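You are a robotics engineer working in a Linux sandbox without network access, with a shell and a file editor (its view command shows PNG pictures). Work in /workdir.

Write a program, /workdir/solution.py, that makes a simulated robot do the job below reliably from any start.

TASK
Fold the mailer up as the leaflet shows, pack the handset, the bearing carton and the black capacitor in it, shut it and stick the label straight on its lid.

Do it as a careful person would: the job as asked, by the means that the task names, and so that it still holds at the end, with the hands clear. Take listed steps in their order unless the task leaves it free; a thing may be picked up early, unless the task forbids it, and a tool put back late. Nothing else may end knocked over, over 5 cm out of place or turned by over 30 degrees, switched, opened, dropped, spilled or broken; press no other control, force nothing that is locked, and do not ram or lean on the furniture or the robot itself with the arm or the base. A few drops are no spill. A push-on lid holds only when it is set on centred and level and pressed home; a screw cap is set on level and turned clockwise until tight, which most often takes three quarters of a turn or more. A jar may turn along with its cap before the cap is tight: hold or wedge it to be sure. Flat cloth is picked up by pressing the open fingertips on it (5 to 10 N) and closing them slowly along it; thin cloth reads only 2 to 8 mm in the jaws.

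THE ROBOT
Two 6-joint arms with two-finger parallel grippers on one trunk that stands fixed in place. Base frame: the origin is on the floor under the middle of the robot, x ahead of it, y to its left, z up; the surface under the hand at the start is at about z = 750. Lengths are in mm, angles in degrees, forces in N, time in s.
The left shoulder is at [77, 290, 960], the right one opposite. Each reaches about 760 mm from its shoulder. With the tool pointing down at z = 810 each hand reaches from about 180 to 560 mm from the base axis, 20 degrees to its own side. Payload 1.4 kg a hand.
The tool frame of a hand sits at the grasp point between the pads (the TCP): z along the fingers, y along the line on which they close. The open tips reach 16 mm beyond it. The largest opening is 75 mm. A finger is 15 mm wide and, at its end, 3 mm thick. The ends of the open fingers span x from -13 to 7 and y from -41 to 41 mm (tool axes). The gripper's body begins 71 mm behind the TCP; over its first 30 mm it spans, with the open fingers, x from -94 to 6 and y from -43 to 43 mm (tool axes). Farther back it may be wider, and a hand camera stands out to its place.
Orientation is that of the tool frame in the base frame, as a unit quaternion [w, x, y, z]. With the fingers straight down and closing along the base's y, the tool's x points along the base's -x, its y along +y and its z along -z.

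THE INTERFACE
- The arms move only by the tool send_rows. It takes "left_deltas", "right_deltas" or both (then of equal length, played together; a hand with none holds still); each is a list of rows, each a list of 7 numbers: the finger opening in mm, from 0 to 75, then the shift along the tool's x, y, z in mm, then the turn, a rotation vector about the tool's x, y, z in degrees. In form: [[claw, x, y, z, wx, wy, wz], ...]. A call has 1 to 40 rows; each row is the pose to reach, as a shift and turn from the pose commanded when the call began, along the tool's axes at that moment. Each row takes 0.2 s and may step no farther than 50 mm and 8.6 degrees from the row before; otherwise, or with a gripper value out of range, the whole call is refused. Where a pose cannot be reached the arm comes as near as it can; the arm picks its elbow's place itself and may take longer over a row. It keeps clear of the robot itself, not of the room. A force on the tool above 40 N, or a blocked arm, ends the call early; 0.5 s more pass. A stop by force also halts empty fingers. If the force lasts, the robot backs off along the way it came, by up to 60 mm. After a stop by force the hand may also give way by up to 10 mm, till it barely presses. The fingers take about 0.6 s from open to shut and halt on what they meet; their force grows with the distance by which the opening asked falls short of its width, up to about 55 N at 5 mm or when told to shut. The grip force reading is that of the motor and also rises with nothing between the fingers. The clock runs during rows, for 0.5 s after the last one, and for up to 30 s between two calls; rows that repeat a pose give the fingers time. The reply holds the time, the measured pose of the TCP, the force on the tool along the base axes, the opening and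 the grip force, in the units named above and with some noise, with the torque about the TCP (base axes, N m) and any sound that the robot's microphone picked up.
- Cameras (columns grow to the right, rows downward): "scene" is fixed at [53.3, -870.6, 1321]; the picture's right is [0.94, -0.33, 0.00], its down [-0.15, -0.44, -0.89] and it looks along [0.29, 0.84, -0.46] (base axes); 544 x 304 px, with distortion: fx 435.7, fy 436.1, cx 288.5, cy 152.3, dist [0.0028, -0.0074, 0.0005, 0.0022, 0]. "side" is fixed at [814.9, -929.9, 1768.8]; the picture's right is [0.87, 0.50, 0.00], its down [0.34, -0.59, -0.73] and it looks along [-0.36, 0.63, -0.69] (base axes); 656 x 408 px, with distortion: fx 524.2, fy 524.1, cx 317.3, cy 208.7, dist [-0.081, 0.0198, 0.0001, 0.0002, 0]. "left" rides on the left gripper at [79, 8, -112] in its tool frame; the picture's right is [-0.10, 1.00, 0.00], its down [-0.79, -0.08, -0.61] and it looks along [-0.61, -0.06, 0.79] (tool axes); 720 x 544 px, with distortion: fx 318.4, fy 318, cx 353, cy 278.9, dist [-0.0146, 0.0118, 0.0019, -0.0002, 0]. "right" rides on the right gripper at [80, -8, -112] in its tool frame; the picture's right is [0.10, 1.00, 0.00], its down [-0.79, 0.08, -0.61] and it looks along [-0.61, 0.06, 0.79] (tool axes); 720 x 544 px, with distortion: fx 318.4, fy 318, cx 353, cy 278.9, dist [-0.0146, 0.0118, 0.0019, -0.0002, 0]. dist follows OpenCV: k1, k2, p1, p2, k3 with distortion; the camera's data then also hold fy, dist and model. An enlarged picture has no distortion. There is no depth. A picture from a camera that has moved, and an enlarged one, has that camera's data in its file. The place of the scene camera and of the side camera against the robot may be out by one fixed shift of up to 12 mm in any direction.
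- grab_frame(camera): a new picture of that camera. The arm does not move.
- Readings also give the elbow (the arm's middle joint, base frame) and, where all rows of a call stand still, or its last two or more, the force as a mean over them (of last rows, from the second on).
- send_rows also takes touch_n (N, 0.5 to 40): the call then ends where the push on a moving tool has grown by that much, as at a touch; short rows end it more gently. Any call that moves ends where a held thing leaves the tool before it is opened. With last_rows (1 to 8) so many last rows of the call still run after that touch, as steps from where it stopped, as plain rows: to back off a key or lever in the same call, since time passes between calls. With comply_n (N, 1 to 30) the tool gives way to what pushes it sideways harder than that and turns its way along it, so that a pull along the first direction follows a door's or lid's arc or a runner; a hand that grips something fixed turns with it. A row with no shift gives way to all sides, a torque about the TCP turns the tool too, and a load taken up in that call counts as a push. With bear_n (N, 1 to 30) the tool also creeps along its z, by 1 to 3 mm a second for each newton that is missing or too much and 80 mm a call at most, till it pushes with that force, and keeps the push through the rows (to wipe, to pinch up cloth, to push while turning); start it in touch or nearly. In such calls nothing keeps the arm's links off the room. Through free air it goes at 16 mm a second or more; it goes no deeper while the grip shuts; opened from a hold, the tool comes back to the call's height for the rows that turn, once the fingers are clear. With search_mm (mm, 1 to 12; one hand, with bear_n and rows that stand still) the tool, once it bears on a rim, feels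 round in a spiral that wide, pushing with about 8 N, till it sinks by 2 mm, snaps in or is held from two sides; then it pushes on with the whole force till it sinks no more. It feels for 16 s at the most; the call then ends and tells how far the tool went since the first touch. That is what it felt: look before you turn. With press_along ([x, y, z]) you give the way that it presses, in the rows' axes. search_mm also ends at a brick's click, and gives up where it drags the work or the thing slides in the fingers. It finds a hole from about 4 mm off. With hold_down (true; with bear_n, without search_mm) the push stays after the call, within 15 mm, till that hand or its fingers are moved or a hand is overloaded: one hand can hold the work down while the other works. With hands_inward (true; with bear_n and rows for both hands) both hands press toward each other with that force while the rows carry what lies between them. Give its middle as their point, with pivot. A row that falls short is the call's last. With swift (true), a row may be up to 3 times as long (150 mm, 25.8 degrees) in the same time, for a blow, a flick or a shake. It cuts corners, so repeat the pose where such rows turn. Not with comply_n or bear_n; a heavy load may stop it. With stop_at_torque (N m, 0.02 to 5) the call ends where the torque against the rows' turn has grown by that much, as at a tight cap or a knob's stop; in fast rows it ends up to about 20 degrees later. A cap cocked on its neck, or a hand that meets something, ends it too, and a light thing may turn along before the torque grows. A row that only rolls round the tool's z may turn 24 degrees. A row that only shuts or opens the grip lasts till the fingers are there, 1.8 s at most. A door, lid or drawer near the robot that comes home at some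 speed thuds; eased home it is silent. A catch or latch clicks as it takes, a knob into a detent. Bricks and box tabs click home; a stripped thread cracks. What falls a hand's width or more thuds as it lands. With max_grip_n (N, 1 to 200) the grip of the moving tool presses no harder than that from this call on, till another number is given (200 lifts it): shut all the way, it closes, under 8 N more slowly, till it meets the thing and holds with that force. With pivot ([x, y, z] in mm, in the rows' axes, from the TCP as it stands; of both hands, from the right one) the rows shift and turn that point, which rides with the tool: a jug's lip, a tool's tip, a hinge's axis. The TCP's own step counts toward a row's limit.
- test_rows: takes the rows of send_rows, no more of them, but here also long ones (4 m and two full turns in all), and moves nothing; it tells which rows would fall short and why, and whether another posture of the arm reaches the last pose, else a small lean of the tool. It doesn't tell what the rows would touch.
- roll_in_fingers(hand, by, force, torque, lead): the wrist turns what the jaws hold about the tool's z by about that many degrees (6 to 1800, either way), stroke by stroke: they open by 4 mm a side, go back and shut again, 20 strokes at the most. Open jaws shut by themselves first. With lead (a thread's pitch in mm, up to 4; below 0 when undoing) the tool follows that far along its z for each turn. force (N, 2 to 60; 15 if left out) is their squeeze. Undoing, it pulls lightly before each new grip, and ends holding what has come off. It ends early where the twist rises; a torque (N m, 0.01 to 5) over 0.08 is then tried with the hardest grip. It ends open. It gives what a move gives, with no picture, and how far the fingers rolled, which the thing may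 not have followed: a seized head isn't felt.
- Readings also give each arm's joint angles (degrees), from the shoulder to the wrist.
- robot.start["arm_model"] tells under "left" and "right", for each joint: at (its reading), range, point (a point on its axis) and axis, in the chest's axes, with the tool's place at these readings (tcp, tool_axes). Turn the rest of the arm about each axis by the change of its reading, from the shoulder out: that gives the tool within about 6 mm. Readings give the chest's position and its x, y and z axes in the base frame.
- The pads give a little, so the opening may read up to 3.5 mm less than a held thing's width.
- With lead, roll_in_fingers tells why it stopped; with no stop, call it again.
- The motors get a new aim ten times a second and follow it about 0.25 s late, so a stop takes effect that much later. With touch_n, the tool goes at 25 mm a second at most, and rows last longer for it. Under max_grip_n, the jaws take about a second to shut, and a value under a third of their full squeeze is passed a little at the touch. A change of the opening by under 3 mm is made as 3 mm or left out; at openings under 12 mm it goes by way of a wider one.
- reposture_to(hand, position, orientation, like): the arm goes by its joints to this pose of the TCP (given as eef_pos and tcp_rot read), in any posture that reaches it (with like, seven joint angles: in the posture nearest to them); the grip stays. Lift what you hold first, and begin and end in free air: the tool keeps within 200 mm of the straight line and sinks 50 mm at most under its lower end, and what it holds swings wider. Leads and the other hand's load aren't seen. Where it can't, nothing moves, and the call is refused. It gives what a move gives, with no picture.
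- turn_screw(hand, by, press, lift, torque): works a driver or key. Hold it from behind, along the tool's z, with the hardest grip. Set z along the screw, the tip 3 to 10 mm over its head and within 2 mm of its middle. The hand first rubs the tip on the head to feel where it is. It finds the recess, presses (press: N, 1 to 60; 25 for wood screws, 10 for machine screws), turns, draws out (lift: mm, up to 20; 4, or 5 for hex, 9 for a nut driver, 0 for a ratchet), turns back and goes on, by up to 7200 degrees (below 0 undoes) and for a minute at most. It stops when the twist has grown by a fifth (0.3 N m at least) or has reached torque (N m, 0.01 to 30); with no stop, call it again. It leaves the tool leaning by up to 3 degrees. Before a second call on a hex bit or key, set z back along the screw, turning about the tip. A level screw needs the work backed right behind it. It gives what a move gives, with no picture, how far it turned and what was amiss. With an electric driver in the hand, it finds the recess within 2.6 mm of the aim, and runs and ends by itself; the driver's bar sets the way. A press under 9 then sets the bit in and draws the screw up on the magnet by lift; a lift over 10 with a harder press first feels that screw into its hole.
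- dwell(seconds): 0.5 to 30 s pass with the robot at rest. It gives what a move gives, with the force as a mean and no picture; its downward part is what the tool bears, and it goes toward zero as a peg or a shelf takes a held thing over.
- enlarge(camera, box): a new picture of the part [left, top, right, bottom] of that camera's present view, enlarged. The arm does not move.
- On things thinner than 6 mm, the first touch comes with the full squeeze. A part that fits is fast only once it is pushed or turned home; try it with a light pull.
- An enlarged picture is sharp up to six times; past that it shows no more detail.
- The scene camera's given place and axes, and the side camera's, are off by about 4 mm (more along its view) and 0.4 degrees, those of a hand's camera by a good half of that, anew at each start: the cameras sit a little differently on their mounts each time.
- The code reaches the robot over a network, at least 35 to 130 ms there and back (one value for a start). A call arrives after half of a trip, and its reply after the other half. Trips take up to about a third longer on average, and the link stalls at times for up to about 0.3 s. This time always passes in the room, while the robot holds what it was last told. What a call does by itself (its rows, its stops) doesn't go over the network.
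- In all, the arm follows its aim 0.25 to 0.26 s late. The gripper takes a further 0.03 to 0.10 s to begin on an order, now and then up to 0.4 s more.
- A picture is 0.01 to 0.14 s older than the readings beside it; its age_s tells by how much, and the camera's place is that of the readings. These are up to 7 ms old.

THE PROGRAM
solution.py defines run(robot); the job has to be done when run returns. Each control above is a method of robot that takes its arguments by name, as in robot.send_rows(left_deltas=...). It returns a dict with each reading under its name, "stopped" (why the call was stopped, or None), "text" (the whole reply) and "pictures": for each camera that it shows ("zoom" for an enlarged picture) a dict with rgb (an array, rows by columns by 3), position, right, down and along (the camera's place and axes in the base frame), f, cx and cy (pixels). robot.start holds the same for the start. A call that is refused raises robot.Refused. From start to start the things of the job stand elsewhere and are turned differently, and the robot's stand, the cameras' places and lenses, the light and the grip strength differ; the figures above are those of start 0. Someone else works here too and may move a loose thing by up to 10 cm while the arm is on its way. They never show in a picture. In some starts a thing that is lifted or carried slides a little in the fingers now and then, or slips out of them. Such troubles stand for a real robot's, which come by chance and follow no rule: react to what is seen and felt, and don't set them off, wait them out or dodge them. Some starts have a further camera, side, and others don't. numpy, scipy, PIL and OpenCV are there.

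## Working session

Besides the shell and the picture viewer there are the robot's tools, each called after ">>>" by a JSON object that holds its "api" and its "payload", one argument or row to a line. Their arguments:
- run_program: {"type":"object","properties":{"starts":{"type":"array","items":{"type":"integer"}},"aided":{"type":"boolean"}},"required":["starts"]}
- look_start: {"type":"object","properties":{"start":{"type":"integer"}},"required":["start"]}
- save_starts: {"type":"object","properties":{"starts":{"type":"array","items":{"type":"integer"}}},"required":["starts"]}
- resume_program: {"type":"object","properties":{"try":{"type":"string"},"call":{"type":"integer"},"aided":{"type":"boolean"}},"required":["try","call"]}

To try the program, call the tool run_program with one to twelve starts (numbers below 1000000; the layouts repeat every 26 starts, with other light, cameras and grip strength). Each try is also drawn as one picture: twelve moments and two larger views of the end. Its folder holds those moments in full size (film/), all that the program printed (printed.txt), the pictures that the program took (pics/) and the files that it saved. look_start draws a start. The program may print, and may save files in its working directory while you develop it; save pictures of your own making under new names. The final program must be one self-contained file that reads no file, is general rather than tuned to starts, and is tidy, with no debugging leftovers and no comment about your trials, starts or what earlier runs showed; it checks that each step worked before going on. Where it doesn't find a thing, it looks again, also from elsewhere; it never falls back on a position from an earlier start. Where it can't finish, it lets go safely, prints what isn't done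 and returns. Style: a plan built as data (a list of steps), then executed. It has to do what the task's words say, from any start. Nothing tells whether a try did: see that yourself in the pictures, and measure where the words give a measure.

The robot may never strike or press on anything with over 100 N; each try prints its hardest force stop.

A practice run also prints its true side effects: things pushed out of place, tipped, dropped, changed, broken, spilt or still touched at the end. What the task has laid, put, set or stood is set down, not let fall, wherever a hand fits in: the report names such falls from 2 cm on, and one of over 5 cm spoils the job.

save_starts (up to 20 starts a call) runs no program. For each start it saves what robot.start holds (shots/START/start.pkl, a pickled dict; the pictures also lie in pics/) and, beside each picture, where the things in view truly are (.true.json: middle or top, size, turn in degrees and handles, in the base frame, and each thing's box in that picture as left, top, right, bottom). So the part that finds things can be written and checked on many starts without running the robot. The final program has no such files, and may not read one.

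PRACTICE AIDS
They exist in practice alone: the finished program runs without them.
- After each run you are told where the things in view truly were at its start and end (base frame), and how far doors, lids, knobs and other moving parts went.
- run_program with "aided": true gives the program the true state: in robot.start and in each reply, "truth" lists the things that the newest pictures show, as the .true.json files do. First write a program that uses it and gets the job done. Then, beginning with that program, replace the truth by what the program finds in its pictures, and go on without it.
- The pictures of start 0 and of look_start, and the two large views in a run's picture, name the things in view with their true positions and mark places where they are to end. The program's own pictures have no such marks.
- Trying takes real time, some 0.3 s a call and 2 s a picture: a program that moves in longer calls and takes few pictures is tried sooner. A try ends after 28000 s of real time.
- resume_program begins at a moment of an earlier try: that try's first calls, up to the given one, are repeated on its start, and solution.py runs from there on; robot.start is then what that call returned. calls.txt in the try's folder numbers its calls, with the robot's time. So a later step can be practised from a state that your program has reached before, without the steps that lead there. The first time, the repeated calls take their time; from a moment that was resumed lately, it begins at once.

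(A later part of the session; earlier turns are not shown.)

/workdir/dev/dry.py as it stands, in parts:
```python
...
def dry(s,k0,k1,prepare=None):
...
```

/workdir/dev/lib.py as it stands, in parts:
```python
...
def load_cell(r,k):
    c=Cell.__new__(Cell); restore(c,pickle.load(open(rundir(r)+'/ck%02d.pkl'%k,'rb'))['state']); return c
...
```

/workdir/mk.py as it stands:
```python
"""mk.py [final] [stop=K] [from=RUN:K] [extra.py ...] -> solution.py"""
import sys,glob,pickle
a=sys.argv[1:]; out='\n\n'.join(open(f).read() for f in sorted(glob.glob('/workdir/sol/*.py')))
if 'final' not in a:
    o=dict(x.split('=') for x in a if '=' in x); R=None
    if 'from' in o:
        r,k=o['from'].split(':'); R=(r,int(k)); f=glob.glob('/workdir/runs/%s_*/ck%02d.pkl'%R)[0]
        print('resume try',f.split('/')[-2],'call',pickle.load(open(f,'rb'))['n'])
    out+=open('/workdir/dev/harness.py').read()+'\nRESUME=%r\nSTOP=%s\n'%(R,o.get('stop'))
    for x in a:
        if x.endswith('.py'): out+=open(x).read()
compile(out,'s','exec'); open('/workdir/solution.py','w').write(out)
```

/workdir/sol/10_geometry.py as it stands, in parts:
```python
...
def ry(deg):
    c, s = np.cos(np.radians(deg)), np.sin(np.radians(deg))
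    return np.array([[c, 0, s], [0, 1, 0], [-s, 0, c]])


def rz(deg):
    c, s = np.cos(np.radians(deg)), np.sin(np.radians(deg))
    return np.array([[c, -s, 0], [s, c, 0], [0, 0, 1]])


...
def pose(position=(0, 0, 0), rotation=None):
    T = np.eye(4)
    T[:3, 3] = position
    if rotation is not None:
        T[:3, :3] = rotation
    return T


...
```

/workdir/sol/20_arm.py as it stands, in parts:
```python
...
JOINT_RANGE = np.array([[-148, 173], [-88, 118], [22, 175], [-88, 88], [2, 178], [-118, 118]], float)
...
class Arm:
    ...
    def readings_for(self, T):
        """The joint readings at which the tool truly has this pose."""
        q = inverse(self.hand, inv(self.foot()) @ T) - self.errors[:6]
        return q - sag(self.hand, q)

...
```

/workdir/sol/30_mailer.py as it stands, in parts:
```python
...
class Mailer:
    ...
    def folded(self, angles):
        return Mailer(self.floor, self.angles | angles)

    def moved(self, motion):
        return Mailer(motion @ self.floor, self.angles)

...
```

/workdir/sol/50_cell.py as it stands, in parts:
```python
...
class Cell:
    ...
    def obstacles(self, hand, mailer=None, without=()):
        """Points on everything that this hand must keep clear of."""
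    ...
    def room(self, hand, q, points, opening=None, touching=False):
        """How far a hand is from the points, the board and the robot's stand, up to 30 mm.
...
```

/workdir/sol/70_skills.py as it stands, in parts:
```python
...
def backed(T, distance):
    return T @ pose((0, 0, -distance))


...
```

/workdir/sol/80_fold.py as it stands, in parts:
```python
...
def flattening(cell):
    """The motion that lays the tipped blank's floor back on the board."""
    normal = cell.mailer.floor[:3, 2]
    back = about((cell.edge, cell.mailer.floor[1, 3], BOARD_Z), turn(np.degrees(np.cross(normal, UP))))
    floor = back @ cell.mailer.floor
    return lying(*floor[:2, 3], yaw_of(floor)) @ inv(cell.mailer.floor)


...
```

```bash
cd /workdir && cat sol/40_vision.py && cat dev/dry.py dev/lib.py dev/v.py && cat runs/026_start4/printed.txt && nproc
```

```text
# ---------------------------------------------------------------------------- pictures

BOARD_TINT = np.array([-0.29, 0.07])    # log(red / green), log(green / blue)
MAP_X, MAP_Y = (60, 900), (-620, 620)


def camera_pose(picture):
    axes = np.array([picture['right'], picture['down'], picture['along']]).T
    return pose(picture['position'], Rotation.from_matrix(axes).as_matrix())


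class View:
    """A picture, its camera, and which pixels show card, board, white, blue and black."""

    def __init__(self, picture, camera=None, doubt=(1.0, 0.2)):
        self.camera = camera_pose(picture) if camera is None else camera
        self.doubt = doubt
        self.focal = np.array([picture['f'], picture.get('fy', picture['f'])])
        self.centre = np.array([picture['cx'], picture['cy']])
        self.lens = picture.get('dist', np.zeros(5))
        self.rgb = cv2.GaussianBlur(picture['rgb'].astype(np.float32), (0, 0), 0.7)
        self.size = np.array(self.rgb.shape[1::-1])
        self.clear = np.ones(self.rgb.shape[:2], np.uint8)
        logs = np.log(self.rgb + 4)
        tint = logs[..., :2] - logs[..., 1:]
        bright = self.rgb[..., 1]
        green = (tint[..., 0] < -0.18) & (abs(tint[..., 1] - BOARD_TINT[1]) < 0.17) & (bright > 50)
        level = 108.0
        if green.mean() > 0.02:
            tint -= np.median(tint[green], axis=0) - BOARD_TINT
            level = np.median(bright[green])
        a, b = tint[..., 0], tint[..., 1]
        self.card = (a + b > 0.22) & (a > 0) & (bright > 0.4 * level)
        self.board = (a < -0.15) & (abs(b - BOARD_TINT[1]) < 0.2) & (bright > 0.35 * level)
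        self.white = (abs(a) < 0.13) & (abs(a + b) < 0.2) & (bright > 1.35 * level)
        self.blue = b < -0.2
        self.thing = ~self.board & ~self.card
        self.dark = (bright < 0.8 * level) & self.thing & ~self.blue

    def project(self, points):
        """Pixels of points in the base frame; far off the picture for what is out of sight."""
        local = apply(inv(self.camera), points)
        x, y = (local[..., :2] / np.maximum(local[..., 2:], 5)).clip(-2, 2).T
        k1, k2, p1, p2 = self.lens[:4]
        r2 = x * x + y * y
        radial = 1 + k1 * r2 + k2 * r2 * r2
        bent = np.array([x * radial + 2 * p1 * x * y + p2 * (r2 + 2 * x * x),
                         y * radial + p1 * (r2 + 2 * y * y) + 2 * p2 * x * y]).T
        return bent * self.focal + self.centre

    def sample(self, image, pixels):
        return map_coordinates(image, [pixels[..., 1], pixels[..., 0]], order=1, output=np.float32)

    def sees(self, points):
        return self.sample(self.clear, self.project(points)) > 0.99

    def hide(self, solids):
        """Leave out what these convex solids cover."""
        for solid in solids:
            if apply(inv(self.camera), solid)[:, 2].min() > 12:
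                hull = cv2.convexHull(self.project(solid).round().astype(np.int32))
                cv2.fillConvexPoly(self.clear, hull, 0)
                cv2.polylines(self.clear, [hull], True, 0, 5)

    def plan(self, image, z, step):
        """An image laid onto a level plane; rows run along x and columns along y."""
        xs, ys = np.arange(*MAP_X, step), np.arange(*MAP_Y, step)
        grid = np.stack([*np.meshgrid(xs, ys, indexing='ij'), np.full((len(xs), len(ys)), z)], -1)
        pixels = self.project(grid.reshape(-1, 3)).reshape(len(xs), len(ys), 2).astype(np.float32)
        return cv2.remap(image.astype(np.float32) * self.clear, pixels, None, cv2.INTER_LINEAR)


def find_blank(views, yaws, step=5):
    """The rough place of the flat blank, from matching its shape to what looks like card."""
    evidence = sum(v.plan(v.card * 1.0 - v.board, BOARD_Z, step) for v in views).clip(-1, 1)
    half = 330 // step
    best = (-np.inf, None)
    for yaw in yaws:
        shape = np.zeros((2 * half + 1, 2 * half + 1), np.uint8)
        for outline in OUTLINES.values():
            cells = (outline @ rz(yaw).T)[:, 1::-1] / step + half
            cv2.fillPoly(shape, [cells.round().astype(np.int32)], 1)
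        template = 2.0 * shape - cv2.dilate(shape, np.ones((9, 9)))
        scores = cv2.filter2D(evidence, -1, template.astype(np.float32), borderType=cv2.BORDER_CONSTANT) / shape.sum()
        i, j = np.unravel_index(scores.argmax(), scores.shape)
        if scores[i, j] > best[0]:
            best = (scores[i, j], lying(MAP_X[0] + i * step, MAP_Y[0] + j * step, yaw))
    return best[1] if best[0] > 0.2 else None


def expected_edges(view, mailer):
    """The mailer's edges that a view should show: points, pixels, outward normals, panel, card behind."""
    eye = view.camera[:3, 3]
    points, beyond, panels = [], [], []
    for k, (name, T) in enumerate(mailer.poses.items()):
        local, outward = panel_edges(name)
        facing = unit(apply(inv(T), eye) - local.mean(0))[2]
        if abs(facing) > 0.1:
            local = local + UP * np.sign(facing) * CARD / 2
            points.append(apply(T, local))
            beyond.append(apply(T, local + 3.5 * outward))
            panels.append(np.full(len(local), k))
    points, beyond, panels = np.vstack(points), np.vstack(beyond), np.concatenate(panels)
    keep = view.sees(points)
    points, beyond, panels = points[keep], beyond[keep], panels[keep]
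    index = np.arange(len(points))
    faces = np.array([T[:3, 2] for T in mailer.poses.values()])
    shares = mailer.hits(eye, points)
    shares[panels, index] = np.inf
    behind = mailer.hits(eye, beyond)
    backed = np.isfinite(behind.min(0))
    alike = abs((faces[behind.argmin(0)] * faces[panels]).sum(1)) > 0.9
    keep = (shares.min(0) > 0.992) & ~(backed & alike)
    pixels = view.project(points)
    along = view.project(points + np.cross(beyond - points, faces[panels]) / 3.5) - pixels
    normals = along[:, ::-1] * (1, -1) / (np.linalg.norm(along, axis=1)[:, None] + 1e-9)
    normals *= np.sign(((view.project(beyond) - pixels) * normals).sum(1))[:, None]
    return [part[keep] for part in (points, pixels, normals, panels, backed)]


def edge_strengths(view, pixels, normals, backed, offsets):
    """How much each spot along each normal looks like the edge of a panel."""
    spots = pixels[:, None] + offsets[None, :, None] * normals[:, None]
    ahead = normals[:, None] * 0.75
    jump = [view.sample(view.rgb[..., c], spots + ahead) - view.sample(view.rgb[..., c], spots - ahead) for c in range(3)]
    inner = view.sample(view.card, spots - 4 * ahead) > 0.5
    outer = view.sample(view.card, spots + 4 * ahead) > 0.5
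    clear = view.sample(view.clear, spots + 4 * ahead) > 0.99
    return np.linalg.norm(jump, axis=0) * (inner & clear & (outer == backed[:, None]))


def fit_mailer(views, mailer, floor_doubt, angle_doubt, radii=(12, 8, 5, 3, 3)):
    """Fit the mailer and the cameras to the edges in the views.

    floor_doubt is (shift x, y, z, turn x, y, z); angle_doubt names the creases that may have moved.
    Returns the mailer, what doubt is left for each of those creases, and the share of edges found.
    """
    names = list(angle_doubt)
    doubt = np.r_[floor_doubt, [angle_doubt[n] for n in names], np.repeat([v.doubt for v in views], 3, axis=1).ravel()]
    moves = np.array([[n in lineage(panel) for n in names] for panel in PANELS], float)
    total = np.zeros(len(doubt))
    for radius in radii:
        rows, misses, weights = [], [], []
        for k, view in enumerate(views):
            points, pixels, normals, panels, backed = expected_edges(view, mailer)
            offsets = np.arange(-radius, radius + 0.1, 0.5)
            strength = edge_strengths(view, pixels, normals, backed, offsets)
            peak = (np.minimum(strength, 40 + 0.2 * strength) * (1 - 0.4 * (offsets / radius) ** 2)).argmax(1)
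            peak = peak.clip(1, len(offsets) - 2)
            before, top, after = (strength[np.arange(len(peak)), peak + d] for d in (-1, 0, 1))
            misses.append(offsets[peak] + (0.25 * (before - after) / np.minimum(before - 2 * top + after, -1e-3)).clip(-0.5, 0.5))
            weights.append((top > 9) * np.where(backed, 0.5, 1.0))
            pull = np.array([((view.project(points + d) - pixels) * normals).sum(1) for d in np.eye(3)]).T
            twist = lambda centre: np.radians(np.cross(points - centre, pull))
            row = np.zeros((len(points), len(doubt)))
            row[:, :6] = np.c_[pull, twist(mailer.floor[:3, 3])]
            for i, name in enumerate(names):
                centre, axis = mailer.hinge(name)
                row[:, 6 + i] = twist(centre) @ axis * moves[panels, i]
            first = 6 + len(names) + 6 * k
            row[:, first:first + 6] = -np.c_[pull, twist(view.camera[:3, 3])]
            rows.append(row)
        rows, misses, weights = np.vstack(rows), np.concatenate(misses), np.concatenate(weights)
        step = np.zeros(len(doubt))
        for scale in np.geomspace(radius, radius / 5, 6):
            weighted = rows.T * weights / (1 + ((rows @ step - misses) / scale) ** 2) / max(1, radius / 4) ** 2
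            certainty = weighted @ rows + np.diag(doubt ** -2.0)
            step = np.linalg.solve(certainty, weighted @ misses - total / doubt ** 2)
        total += step
        mailer = mailer.moved(pose(step[:3]) @ about(mailer.floor[:3, 3], turn(step[3:6])))
        mailer = mailer.folded({n: mailer.angles[n] + d for n, d in zip(names, step[6:])})
        for view, d in zip(views, step[6 + len(names):].reshape(-1, 6)):
            view.camera = pose(d[:3]) @ about(view.camera[:3, 3], turn(d[3:])) @ view.camera
    found = (weights > 0) & (abs(rows @ step - misses) < 1.5)
    left = np.sqrt(np.diag(np.linalg.inv(certainty)))[6:]
    return mailer, dict(zip(names, left)), found.sum() / max(len(found), 100)


def silhouette_score(view, mailer, step=4):
    """Pixels of card less pixels of other things that the mailer would cover."""
    cover = np.zeros(view.clear[::step, ::step].shape, np.uint8)
    pixels = view.project(np.vstack([apply(T, OUTLINES[name]) for name, T in mailer.poses.items()]))
    ends = np.cumsum([len(outline) for outline in OUTLINES.values()])
    for polygon in np.split((pixels * 8 / step).astype(np.int32), ends[:-1]):
        cv2.fillPoly(cover, [polygon], 1, shift=3)
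    card, clear = view.card[::step, ::step], view.clear[::step, ::step]
    size = (np.linalg.norm(view.camera[:3, 3] - mailer.floor[:3, 3]) / view.focal[0]) ** 2
    return size * np.sum((2.0 * card - 1)[(cover & clear) > 0])


def track_mailer(views, mailer, floor_doubt, angle_doubt):
    """Fit the mailer roughly by its silhouette and then finely by its edges."""
    names = list(angle_doubt)
    doubt = np.r_[floor_doubt, [angle_doubt[n] for n in names]]
    loose = np.flatnonzero(doubt > 1)

    def changed(values):
        step = np.zeros(len(doubt))
        step[loose] = values
        moved = mailer.moved(pose(step[:3]) @ about(mailer.floor[:3, 3], turn(step[3:6])))
        return moved.folded({n: mailer.angles[n] + d for n, d in zip(names, step[6:])})

    def score(values):
        guess = changed(values)
        return sum(silhouette_score(view, guess) for view in views) - 2 * np.sum((values / doubt[loose]) ** 2)

    rough = changed(climb(score, np.zeros(len(loose)), doubt[loose], 3)[0])
    return fit_mailer(views, rough, floor_doubt, angle_doubt)


def fingertip_shift(views, arm):
    """How far the camera sits from its nominal mount, by where it shows the open fingertips."""
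    view = views[0]
    brightest = np.max([v.rgb[..., 1] for v in views], axis=0)
    tips = np.array([(5, -arm.width / 2 - 1.9, 16), (5, arm.width / 2 + 1.9, 16)])
    expect = lambda shift: view.project(apply(view.camera @ inv(pose(shift) @ arm.mount), tips))
    seen = []
    for u, v in expect(np.zeros(3)).round().astype(int):
        window = brightest[v - 25:v + 25, u - 25:u + 25]
        ground = np.median(window[:8])
        dark = ((ground - window) / (ground - 40)).clip(0, 1)
        dark[dark < 0.25] = 0
        widths = dark.sum(1)
        row = np.argmax(widths > 2.5)
        if ground < 130 or row == 0:
            return None
        below = dark[row + 1:row + 4].sum(0)
        seen.append((u - 25 + below @ np.arange(50) / below.sum(),
                     v - 25 + row - (widths[row] - 2.5) / (widths[row] - widths[row - 1])))
    fit = least_squares(lambda shift: (expect(shift) - seen).ravel(), np.zeros(3))
    return fit.x if abs(fit.fun).max() < 1.2 and abs(fit.x).max() < 9 else None


ARM_DOUBT = np.array([1, 1, 1, 3, 3, 3, 10, 10, 10, 0.7, 0.7, 2.5, 2.5, 2.5, 0.25, 0.25, 0.25])


def calibrate(arms, sightings, shifts, blank):
    """Fit the arms' errors and the blank's place to where the hand cameras saw themselves."""
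    sightings = [(arms[hand], q, sag(hand, q), seen) for hand, q, seen in sightings]

    def misfit(x):
        floor = lying(*x[:3])
        out = [x[3:] / np.tile(ARM_DOUBT, 2)]
        for arm, errors in zip(arms.values(), x[3:].reshape(2, -1)):
            arm.errors = errors
            if shifts.get(arm.hand) is not None:
                out.append((errors[11:14] - shifts[arm.hand]) / 0.4)
        for arm, q, bend, seen in sightings:
            e = arm.errors
            camera = arm.foot() @ forward(arm.hand, q + e[:6] + bend) @ pose(e[11:14]) @ arm.mount
            off = inv(camera @ pose(rotation=turn(e[14:]))) @ floor @ seen
            out += [off[:3, 3] / 0.8, np.degrees((off - off.T)[[2, 0, 1], [1, 2, 0]]) / 2 / 0.15]
        return np.concatenate(out)

    start = np.r_[blank[:2, 3], yaw_of(blank), arms['left'].errors, arms['right'].errors]
    x = least_squares(misfit, start, loss='soft_l1', f_scale=2, max_nfev=25).x
    return lying(*x[:3]), np.median(abs(misfit(x)[34:]))


ITEMS = {'handset': ((88, 36, 17), 'white'), 'bearing carton': ((44, 44, 17), 'blue'),
         'black capacitor': ((55, 30, 18), 'dark')}
LABEL, LABEL_Z = 100.0, BOARD_Z + 75
FEEDER = ((-27, 93), (-59, 59), (-75, -0.5))    # as seen from the label's middle
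BOARD_DEPTH = 440


def solid_of(size, T):
    """The corners of a block that stands on this pose."""
    return apply(T, corners((-size[0] / 2, size[0] / 2), (-size[1] / 2, size[1] / 2), (0, size[2])))


def match_block(views, colour, size, T):
    """How well the outline of a block parts its colour from the rest, from 0 to 1."""
    scores = []
    for view in views:
        hull = cv2.convexHull(view.project(solid_of(size, T)).astype(np.float32))[:, 0]
        sides = np.roll(hull, -1, 0) - hull
        lengths = np.linalg.norm(sides, axis=1) + 1e-6
        outward = sides[:, ::-1] * (1, -1) / lengths[:, None]
        spots = hull[:, None, None] + np.linspace(0.1, 0.9, 9)[:, None, None] * sides[:, None, None]
        across = np.array([0.7, 1.5, 3, 5])[:, None] * outward[:, None, None]
        image = getattr(view, colour)
        clear = view.sample(view.clear, spots + across) * view.sample(view.clear, spots - across)
        contrast = (view.sample(image, spots - across) - view.sample(image, spots + across)) * clear
        scores.append([(contrast.mean((1, 2)) @ lengths) / lengths.sum(), (clear.mean((1, 2)) @ lengths) / lengths.sum()])
    contrast, seen = np.sum(scores, axis=0)
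    return contrast / max(seen, 0.8)


def find_block(views, colour, size, z, allowed, step=2):
    """The pose of a block of one colour that stands at height z, and how well it matches."""
    outline = 'thing' if size[2] else colour
    seen = np.maximum(sum(v.plan(v.clear, z + 0.7 * size[2], step) for v in views), 1)
    shape, tone = (sum(v.plan(getattr(v, kind), z + 0.7 * size[2], step) for v in views) / seen for kind in (outline, colour))
    mask = cv2.morphologyEx((shape > 0.6).astype(np.uint8), cv2.MORPH_OPEN, np.ones((2, 2)))
    best = (None, 0.0)
    for image in (mask, cv2.morphologyEx((tone > 0.4).astype(np.uint8), cv2.MORPH_CLOSE, np.ones((5, 5)))):
        for contour in cv2.findContours(image, cv2.RETR_EXTERNAL, cv2.CHAIN_APPROX_SIMPLE)[0]:
            (column, row), _, _ = cv2.minAreaRect(contour)
            x, y = MAP_X[0] + row * step, MAP_Y[0] + column * step
            if not (0.4 < cv2.contourArea(contour) * step ** 2 / (size[0] * size[1]) < 2.5 and allowed(x, y)):
                continue
            if tone[cv2.drawContours(np.zeros_like(image), [contour], 0, 1, -1) > 0].mean() > 0.3:
                place = lambda p: pose((p[0], p[1], z), rz(p[2]))
                score = lambda p: match_block(views, outline, size, place(p))
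                found, value = climb(score, max(((x, y, yaw) for yaw in range(-90, 90, 10)), key=score), (4, 4, 6), 5)
                if value > best[1]:
                    best = (place(found), value)
    return best


def find_board_edge(views, y):
    """The x of the board's near edge around y."""
    found = []
    for view in views:
        board, clear = view.plan(view.board, BOARD_Z, 1.5), view.plan(view.clear & ~view.card, BOARD_Z, 1.5)
        columns = slice(int((y - 300 - MAP_Y[0]) / 1.5), int((y + 300 - MAP_Y[0]) / 1.5))
        board, clear = board[:, columns], clear[:, columns]
        rise = cv2.filter2D(board, -1, np.r_[-np.ones(6), 0, np.ones(6)][:, None]) / 6
        rise *= cv2.erode(clear, np.ones((13, 1))) > 0.99
        rise *= np.cumsum(board, axis=0) < 8
        found += [row for row, value in zip(rise.argmax(0), rise.max(0)) if value > 0.8]
    return MAP_X[0] + 1.5 * (np.median(found) + 0.5) if len(found) > 40 else None
# dry.py first_step last_step layouts...   kinematic dry run without physics or pictures
exec(open('/workdir/dev/lib.py').read())
class Fake:
    n=0; clock=0; truth=None
    def __init__(s,st): s.start=st; s.T={h:rpose(st,h) for h in HANDS}; s.w={h:75 for h in HANDS}
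    def reply(s):
        r={'stopped':None,'text':''}
        for h in HANDS:
            q=Rotation.from_matrix(s.T[h][:3,:3]).as_quat(); r[h+'_eef_pos']=s.T[h][:3,3]; r[h+'_tcp_rot']=q[[3,0,1,2]]; r[h+'_gripper_width']=s.w[h]; r[h+'_ft_force']=[0,0,0]
        return r
    def test_rows(s,**k): return {'text':'every row'}
    def dwell(s,seconds): s.clock+=seconds; return s.reply()
    def send_rows(s,**k):
        s.n+=1
        for h in HANDS:
            if h+'_deltas' in k:
                rows=k[h+'_deltas']; P=[np.eye(4)]+[pose(d[1:4],turn(d[4:7])) for d in rows]
                g=np.array([gap(a,b) for a,b in zip(P,P[1:])]); assert (g.max(0)<(50,8.6)).all(),g
                s.T[h]=s.T[h]@P[-1]; s.w[h]=rows[-1][0]; n=len(rows)
        s.clock+=.2*n+.7
        return s.reply()
def fake_cell(s):
    T=things(s); c=Cell(Fake(start(s))); M=T['mailer']; c.mailer=Mailer(lying(*M['centre'][:2],M['yaw']+90)); L=T['label']['centre']
    c.label=pose(L); c.edge=L[0]-178.; c.unseen=np.zeros((0,3))
    c.items={n:pose((*T[n]['centre'][:2],BOARD_Z),rz(T[n]['yaw']+(90 if n=='handset' else 0))) for n in ITEMS}
    for h in ('right','left'): park(c,h)
    return c
Cell.look=lambda s,cams,ad=None,floor_doubt=None,**k:{n:0 for n in ad or {}}
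snap=tipinfo=lambda *a,**k:0
Cell.miss=lambda s,h:np.zeros(3)
def describe(T,M=None):
    z=T[:3,2]; lean=np.degrees(np.arccos(-z[2])); hd=np.degrees(np.arctan2(z[1],z[0])) if lean>1 else 0
    return 'h%.0f l%.0f s%.0f'%(hd,lean,yaw_of(pose(rotation=aim(hd,lean,0).T@T[:3,:3]))*-1)
_choose=Cell.choose; SHOTS=[]
def choose(s,hand,options,place,scenes,opening=0,**k):
    P=_choose(s,hand,options,place,scenes,opening,**k); a=s.arms[hand]
    if VERBOSE:
        print('    ',hand[0],' | '.join('%s r%.0f m%.0f'%(describe(T),s.room(hand,a.readings_for(T),c,opening,True),joint_margin(a.readings_for(T))) for T,c in zip(P,scenes)))
    SHOTS.append([(hand,T,c,opening) for T,c in zip(P,scenes)])
    return P
Cell.choose=choose
def draw(c,hand,T,cloud,opening,eye=(-500,-600,600),centre=None,W=500,f=1100):
    a=c.arms[hand]; centre=c.mailer.floor[:3,3]+(0,0,70) if centre is None else centre; z=-unit(eye); x=unit(np.cross(z,UP)); C=pose(centre+eye,np.array([x,np.cross(z,x),z]).T)
    v=View.__new__(View); v.camera=C; v.focal=np.array([f,f]); v.centre=np.array([W/2,W*.4]); v.lens=np.zeros(5); im=np.full((int(W*.8),W,3),255,np.uint8)
    for P,col in ((SHELF,(200,200,200)),(cloud,(40,110,190)),(spaced((c.edge,-500,762),(c.edge,500,762),4),(0,160,0))):
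        for u in v.project(P): cv2.circle(im,(int(u[0]),int(u[1])),1,col,-1)
    for part in a.shape(opening).parts: cv2.polylines(im,[cv2.convexHull(v.project(apply(T,part)).astype(np.int32))],True,(0,0,0),1)
    cv2.polylines(im,[v.project(np.array([F[:3,3] for F in a.frames(a.readings_for(T))[:5]])).astype(np.int32)],False,(200,0,0),2)
    return im
VERBOSE=False
def dry(s,k0,k1,prepare=None):
    c=fake_cell(s); t=time.time()
    if prepare: prepare(c)
    for k,(what,action,*args) in list(enumerate(PLAN))[k0:k1+1]:
        if VERBOSE: print('  ',k,what)
        try: action(c,*args)
        except Trouble as e:
            print(s,'FAILED',k,what,e,[f.name for f in traceback.extract_tb(e.__traceback__)][1:]); return c
    print(s,'ok t%.0f cpu %.0f'%(c.robot.clock,time.time()-t),c.mailer.floor[:3,3],round(c.mailer.yaw())); return c
if __name__=='__main__':
    L=[int(a) for a in sys.argv[3:]] or range(26); VERBOSE=len(L)<4
    for s in L: dry(s,int(sys.argv[1]),int(sys.argv[2]))
import glob,pickle,json,sys,time
for f in sorted(glob.glob('/workdir/sol/*.py')): exec(compile(open(f).read(),f,'exec'))
np.set_printoptions(precision=2,suppress=True,linewidth=200)
def things(s):
    T={}
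    for f in glob.glob(f'/workdir/shots/{s}/pics/*.true.json'):
        for t in json.load(open(f))['things']: T[t['name']]=t
    return T
def start(s): return pickle.load(open(f'/workdir/shots/{s}/start.pkl','rb'))
def rpose(r,h):
    w,x,y,z=r[h+'_tcp_rot']; return pose(r[h+'_eef_pos'],Rotation.from_quat([x,y,z,w]).as_matrix())
def overlay(v,m,path=None):
    im=(v.rgb[:,:,::-1]*(0.6+0.4*v.clear[...,None])).clip(0,255).astype(np.uint8).copy()
    pts,px,n,pan,bk=expected_edges(v,m)
    for u,b in zip(px,bk): cv2.circle(im,(int(round(u[0]*4)),int(round(u[1]*4))),4,(255,0,0) if b else (0,0,255),-1,8,2)
    if path: cv2.imwrite(path,im)
    return im
exec(open('/workdir/dev/harness.py').read().split('def run(robot)')[0].replace('Cell.view=spy_view',''))
np.set_printoptions(precision=1,suppress=True,linewidth=200)
def rundir(r): return glob.glob('/workdir/runs/%s*'%r)[0]
def load_cell(r,k):
    c=Cell.__new__(Cell); restore(c,pickle.load(open(rundir(r)+'/ck%02d.pkl'%k,'rb'))['state']); return c
def load_view(r,n):
    d=pickle.load(open(rundir(r)+'/v%04d.pkl'%n,'rb')); v=View(d['pic'],d['camera'],(1,.2) if d['name'] in HANDS else (1,.08))
    v.clear=np.unpackbits(d['clear'])[:v.clear.size].reshape(v.clear.shape); c=Cell.__new__(Cell); restore(c,d['state']); v.name=d['name']; v.raw=d['pic']['rgb']
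    class R: truth=d['truth']
    c.robot=R; return v,c
def view_numbers(r): return sorted(int(f[-8:-4]) for f in glob.glob(rundir(r)+'/v*.pkl'))
def sheet(ims,cols,W,path='/workdir/dev/m.png'):
    ims=[cv2.resize(i,(W,int(i.shape[0]*W/i.shape[1])),interpolation=cv2.INTER_AREA) for i in ims]; rows=[]
    for i in range(0,len(ims),cols):
        r=ims[i:i+cols]; H=max(a.shape[0] for a in r)
        rows.append(np.hstack([np.pad(a,((0,H-a.shape[0]),(0,0),(0,0))) for a in r]+[np.zeros((H,W,3),np.uint8)]*(cols-len(r))))
    cv2.imwrite(path,np.vstack(rows))
def label_im(im,t):
    im=np.ascontiguousarray(im); cv2.putText(im,t,(4,24),0,.8,(0,0,255),2); return im
# v.py run cols width [o] n n n-m ...   (o: overlay belief)
exec(open('/workdir/dev/lib.py').read())
r=sys.argv[1]; a=sys.argv[4:]; N=view_numbers(r); sel=[]
for x in a:
    if x=='o': continue
    if x.startswith('-'): sel+=N[int(x):]
    elif '-' in x: lo,hi=map(int,x.split('-')); sel+=[n for n in N if lo<=n<=hi]
    else: sel.append(int(x))
ims=[]
for n in sel:
    v,c=load_view(r,n); ims.append(label_im(overlay(v,c.mailer) if 'o' in a else v.raw[:,:,::-1].copy(),'%d %s'%(n,v.name)))
sheet(ims,int(sys.argv[2]),int(sys.argv[3])); print(sel)
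== 0 find the blank (call 0)
   [0 t0 real 0 cpu 0] M [440.    0.  762.8] yaw 0.0 (true [437.  10. 763.] 0 tilt 0) 
== 1 calibrate the arms (call 0)
   [52 t58 real 70 cpu 4] M [430.8   8.  762.8] yaw -0.0 (true [430.8   8.  763. ] -0 tilt 0) 
== 2 find the items and the label (call 52)
   [68 t72 real 16 cpu 1] M [430.8   8.  762.8] yaw -0.0 (true [430.8   8.  763. ] -0 tilt 0) 
== 3 slide the blank to the edge (call 68)
   [107 t104 real 74 cpu 2] M [384.9  13.  762.8] yaw -12.4 (true [384.8  13.  763. ] -12 tilt 0) 
== 4 tip the blank (call 107)
   [130 t119 real 21 cpu 1] M [381.3  12.6 787.8] yaw -12.6 (true [380.8  14.  787. ] -12 tilt 14) front 0/-4
== 5 take the wing (call 130)
FAILED Trouble('the left hand has no room for its work')
                         ~~~~~~~~~~~^^^^^^^^^^^^^^^^^^^^^^^^^^^^^^^^^^^^^^^^^^^^^^^^^^^^^^^^^^^^^^^^^^^^^
                                     ^^^^^^^^^^^^^^^^^^^^^^^^^^^^^^^^^^^^^^^^^^^^
    return cell.choose(hand, grips, place, scenes, opening, penalties=penalties)
  File "solution.py", line 866, in choose

   [134 t119 fail] M [381.3  12.6 787.8] yaw -12.6 (true [380.8  14.  787. ] -12 tilt 14) front 0/-4
2
```

```bash
cd /workdir && ls runs runs/026_start4
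```

```text
runs:
003_start0
004_start0
005_start0
006_start0
007_start0
007_start4
008_start0
009_start0
010_start0
011_start0
012_start4
013_start4
014_start4
015_start4
016_start4
017_start0
018_start4
019_start4
020_start4
021_start4
022_start4
023_start0
024_start0
025_start0
025_start4
026_start4

runs/026_start4:
calls.txt
ck01.pkl
ck02.pkl
ck03.pkl
ck04.pkl
ck05.pkl
film
film.png
log.pkl
pics
printed.txt
solution.py
v0007.pkl
v0010.pkl
v0013.pkl
v0016.pkl
v0019.pkl
v0022.pkl
v0025.pkl
v0030.pkl
v0033.pkl
v0036.pkl
v0039.pkl
v0042.pkl
v0045.pkl
v0048.pkl
v0051.pkl
v0052.pkl
v0055.pkl
v0058.pkl
v0063.pkl
v0066.pkl
v0105.pkl
v0106.pkl
v0107.pkl
v0128.pkl
v0129.pkl
v0130.pkl
v0131.pkl
v0132.pkl
v0133.pkl
v0134.pkl
```

```bash
cd /workdir
python3 dev/v.py 026 2 640 131-134
```

```text
[131, 132, 133, 134]
```

View /workdir/dev/m.png

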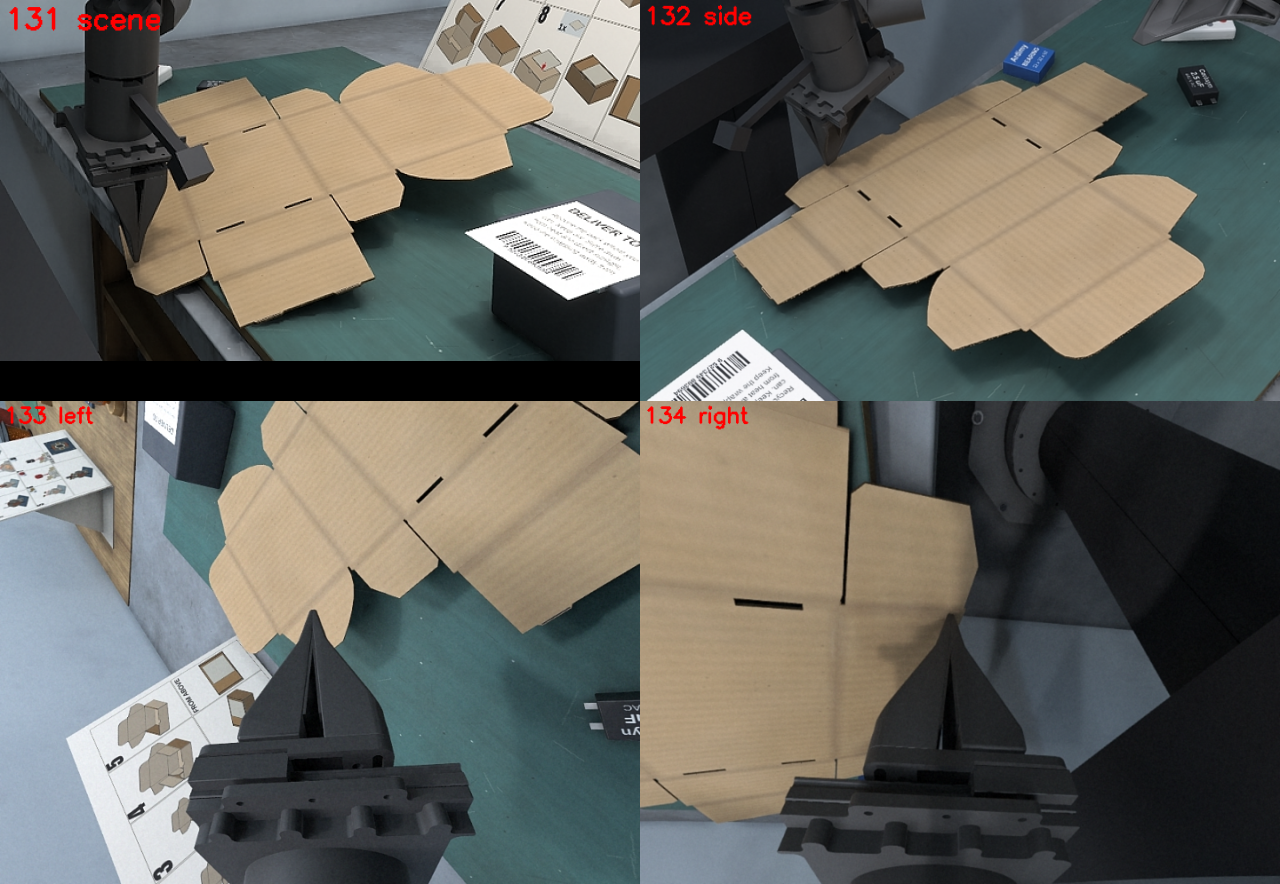

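```bash
cd /workdir && cat > dev/t4.py <<'EOF'
exec(open('/workdir/dev/lib.py').read())
c=load_cell('026',5); a=c.arms['left']
print(c.edge, a.errors)
states=[c.mailer]+[c.mailer.folded({'back':x}).moved(flattening(c)) for x in (30,45,55)]
for spot in ((186,120),(172,119)):
  for hd in range(-110,-9,20):
    for sl in (0,15,30):
      for flip in (1,-1):
        G=pose((*spot,0),rz(hd)@ry(sl)@np.array([[0,0,1],[flip,0,0],[0,flip,0]]))
        out=[]
        for k,st in enumerate([states[0]]+states):
            T=backed(st.poses['left wing']@G,45*(k==0)); q=a.readings_for(T)
            m=np.minimum(q-JOINT_RANGE[:,0],JOINT_RANGE[:,1]-q)
            out.append('j%d %4.0f r%4.0f'%(m.argmin()+1,m.min(),c.room('left',q,c.obstacles('left',st,('other hand',)+('left wing',)*(k>1)),30,True)))
        if spot[0]==186: print(spot,hd,sl,flip,' | '.join(out))
EOF
python3 dev/t4.py
```

```text
291.75 [-0.2 -0.4 -0.3  2.3 -1.3 -1.1  3.6  0.  -4.4  0.6 -0.8  1.  -0.2 -3.3  0.  -0.   0. ]
(186, 120) -110 0 1 j4  -55 r   7 | j4  -53 r  -6 | j4  -47 r   6 | j4  -40 r   8 | j4  -35 r  23
(186, 120) -110 0 -1 j4  -56 r  17 | j4  -53 r  12 | j4  -49 r  22 | j4  -41 r  21 | j4  -37 r  25
(186, 120) -110 15 1 j4  -35 r  15 | j4  -29 r  -2 | j4  -20 r  13 | j4  -11 r  24 | j6   12 r  23
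(186, 120) -110 15 -1 j4  -32 r  15 | j4  -27 r   9 | j4  -18 r  27 | j4  -10 r  23 | j3   -9 r  27
(186, 120) -110 30 1 j4  -19 r  22 | j6  -21 r  10 | j6  -16 r  23 | j6  -15 r  23 | j6  -15 r  23
(186, 120) -110 30 -1 j4  -16 r  18 | j4  -10 r   5 | j3   -9 r  19 | j3   15 r  25 | j5   33 r  25
(186, 120) -90 0 1 j4  -52 r  -6 | j4  -44 r  -8 | j4  -65 r  -2 | j4  -67 r   4 | j4  -67 r   6
(186, 120) -90 0 -1 j4  -53 r   2 | j4  -44 r   3 | j4  -72 r  15 | j4  -74 r  14 | j4  -76 r  15
(186, 120) -90 15 1 j6  -25 r  23 | j6  -39 r  16 | j6  -31 r  -4 | j6  -31 r   8 | j6  -33 r  15
(186, 120) -90 15 -1 j3   -9 r  15 | j3   -9 r   7 | j3   -9 r  14 | j5   10 r  25 | j5    8 r  27
(186, 120) -90 30 1 j6  -45 r  24 | j6  -53 r  14 | j6  -52 r  15 | j6  -53 r  23 | j6  -55 r  24
(186, 120) -90 30 -1 j3   -9 r  27 | j3   -9 r   7 | j3   23 r  24 | j5   25 r  24 | j5   24 r  24
(186, 120) -70 0 1 j4   -3 r  -5 | j4    3 r   3 | j4  -32 r -36 | j4  -46 r -27 | j4  -54 r -20
(186, 120) -70 0 -1 j5    7 r   3 | j5   11 r  -2 | j4  -12 r -22 | j4  -30 r -20 | j4  -43 r -18
(186, 120) -70 15 1 j6  -29 r   1 | j6  -18 r   5 | j6   -7 r -15 | j4  -10 r  -9 | j4  -24 r  -6
(186, 120) -70 15 -1 j5   17 r  12 | j5   20 r   6 | j5   16 r   4 | j4    7 r   3 | j4  -12 r   1
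(186, 120) -70 30 1 j6  -38 r  15 | j6  -31 r   4 | j6  -27 r   3 | j6  -25 r   4 | j6  -24 r   4
(186, 120) -70 30 -1 j5   32 r  21 | j5   34 r  12 | j5   29 r  19 | j5   28 r  17 | j4   20 r  15
(186, 120) -50 0 1 j4  -18 r -20 | j4  -11 r -33 | j4  -32 r -43 | j4  -44 r -49 | j4  -51 r -52
(186, 120) -50 0 -1 j4   -3 r -13 | j4    4 r -17 | j4  -21 r -33 | j4  -36 r -36 | j4  -45 r -36
(186, 120) -50 15 1 j6    6 r -12 | j6    8 r -12 | j4  -14 r -21 | j4  -31 r -36 | j4  -41 r -37
(186, 120) -50 15 -1 j5   32 r  12 | j4   35 r   2 | j4    1 r  -4 | j4  -20 r -12 | j4  -33 r -17
(186, 120) -50 30 1 j6   -6 r  13 | j6   -3 r  -5 | j6   -0 r  -4 | j4  -13 r  -4 | j4  -26 r -16
(186, 120) -50 30 -1 j5   42 r  19 | j5   46 r   9 | j4   27 r  17 | j4    2 r  11 | j4  -14 r   4
(186, 120) -30 0 1 j4  -27 r -36 | j4  -18 r -38 | j4  -35 r -59 | j4  -45 r -68 | j4  -50 r -73
(186, 120) -30 0 -1 j4  -18 r -13 | j4   -9 r -16 | j4  -29 r -37 | j4  -41 r -38 | j4  -49 r -39
(186, 120) -30 15 1 j4   -4 r -12 | j4    4 r -14 | j4  -22 r -27 | j4  -37 r -31 | j4  -46 r -43
(186, 120) -30 15 -1 j4    7 r   0 | j4   14 r   2 | j4  -15 r  -6 | j4  -32 r -17 | j4  -43 r -20
(186, 120) -30 30 1 j6   13 r  11 | j6   14 r  -5 | j4   -4 r  -5 | j4  -24 r -22 | j4  -36 r -38
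(186, 120) -30 30 -1 j4   38 r  17 | j4   40 r   5 | j4    6 r  20 | j4  -16 r  11 | j4  -30 r   5
(186, 120) -10 0 1 j4  -28 r -39 | j4  -18 r -39 | j4  -34 r -63 | j4  -44 r -73 | j4  -49 r -76
(186, 120) -10 0 -1 j4  -28 r -39 | j4  -18 r -39 | j4  -34 r -55 | j4  -45 r -62 | j4  -51 r -64
(186, 120) -10 15 1 j4   -7 r -12 | j4    2 r -15 | j4  -23 r -37 | j4  -38 r -37 | j4  -46 r -48
(186, 120) -10 15 -1 j4   -6 r -11 | j4    2 r  -6 | j4  -23 r -31 | j4  -39 r -34 | j4  -48 r -36
(186, 120) -10 30 1 j4   23 r  11 | j6   27 r  -5 | j4   -5 r  -5 | j4  -25 r -13 | j4  -37 r -38
(186, 120) -10 30 -1 j4   24 r  12 | j4   28 r  -3 | j4   -5 r  -3 | j4  -26 r -14 | j4  -38 r -28
```

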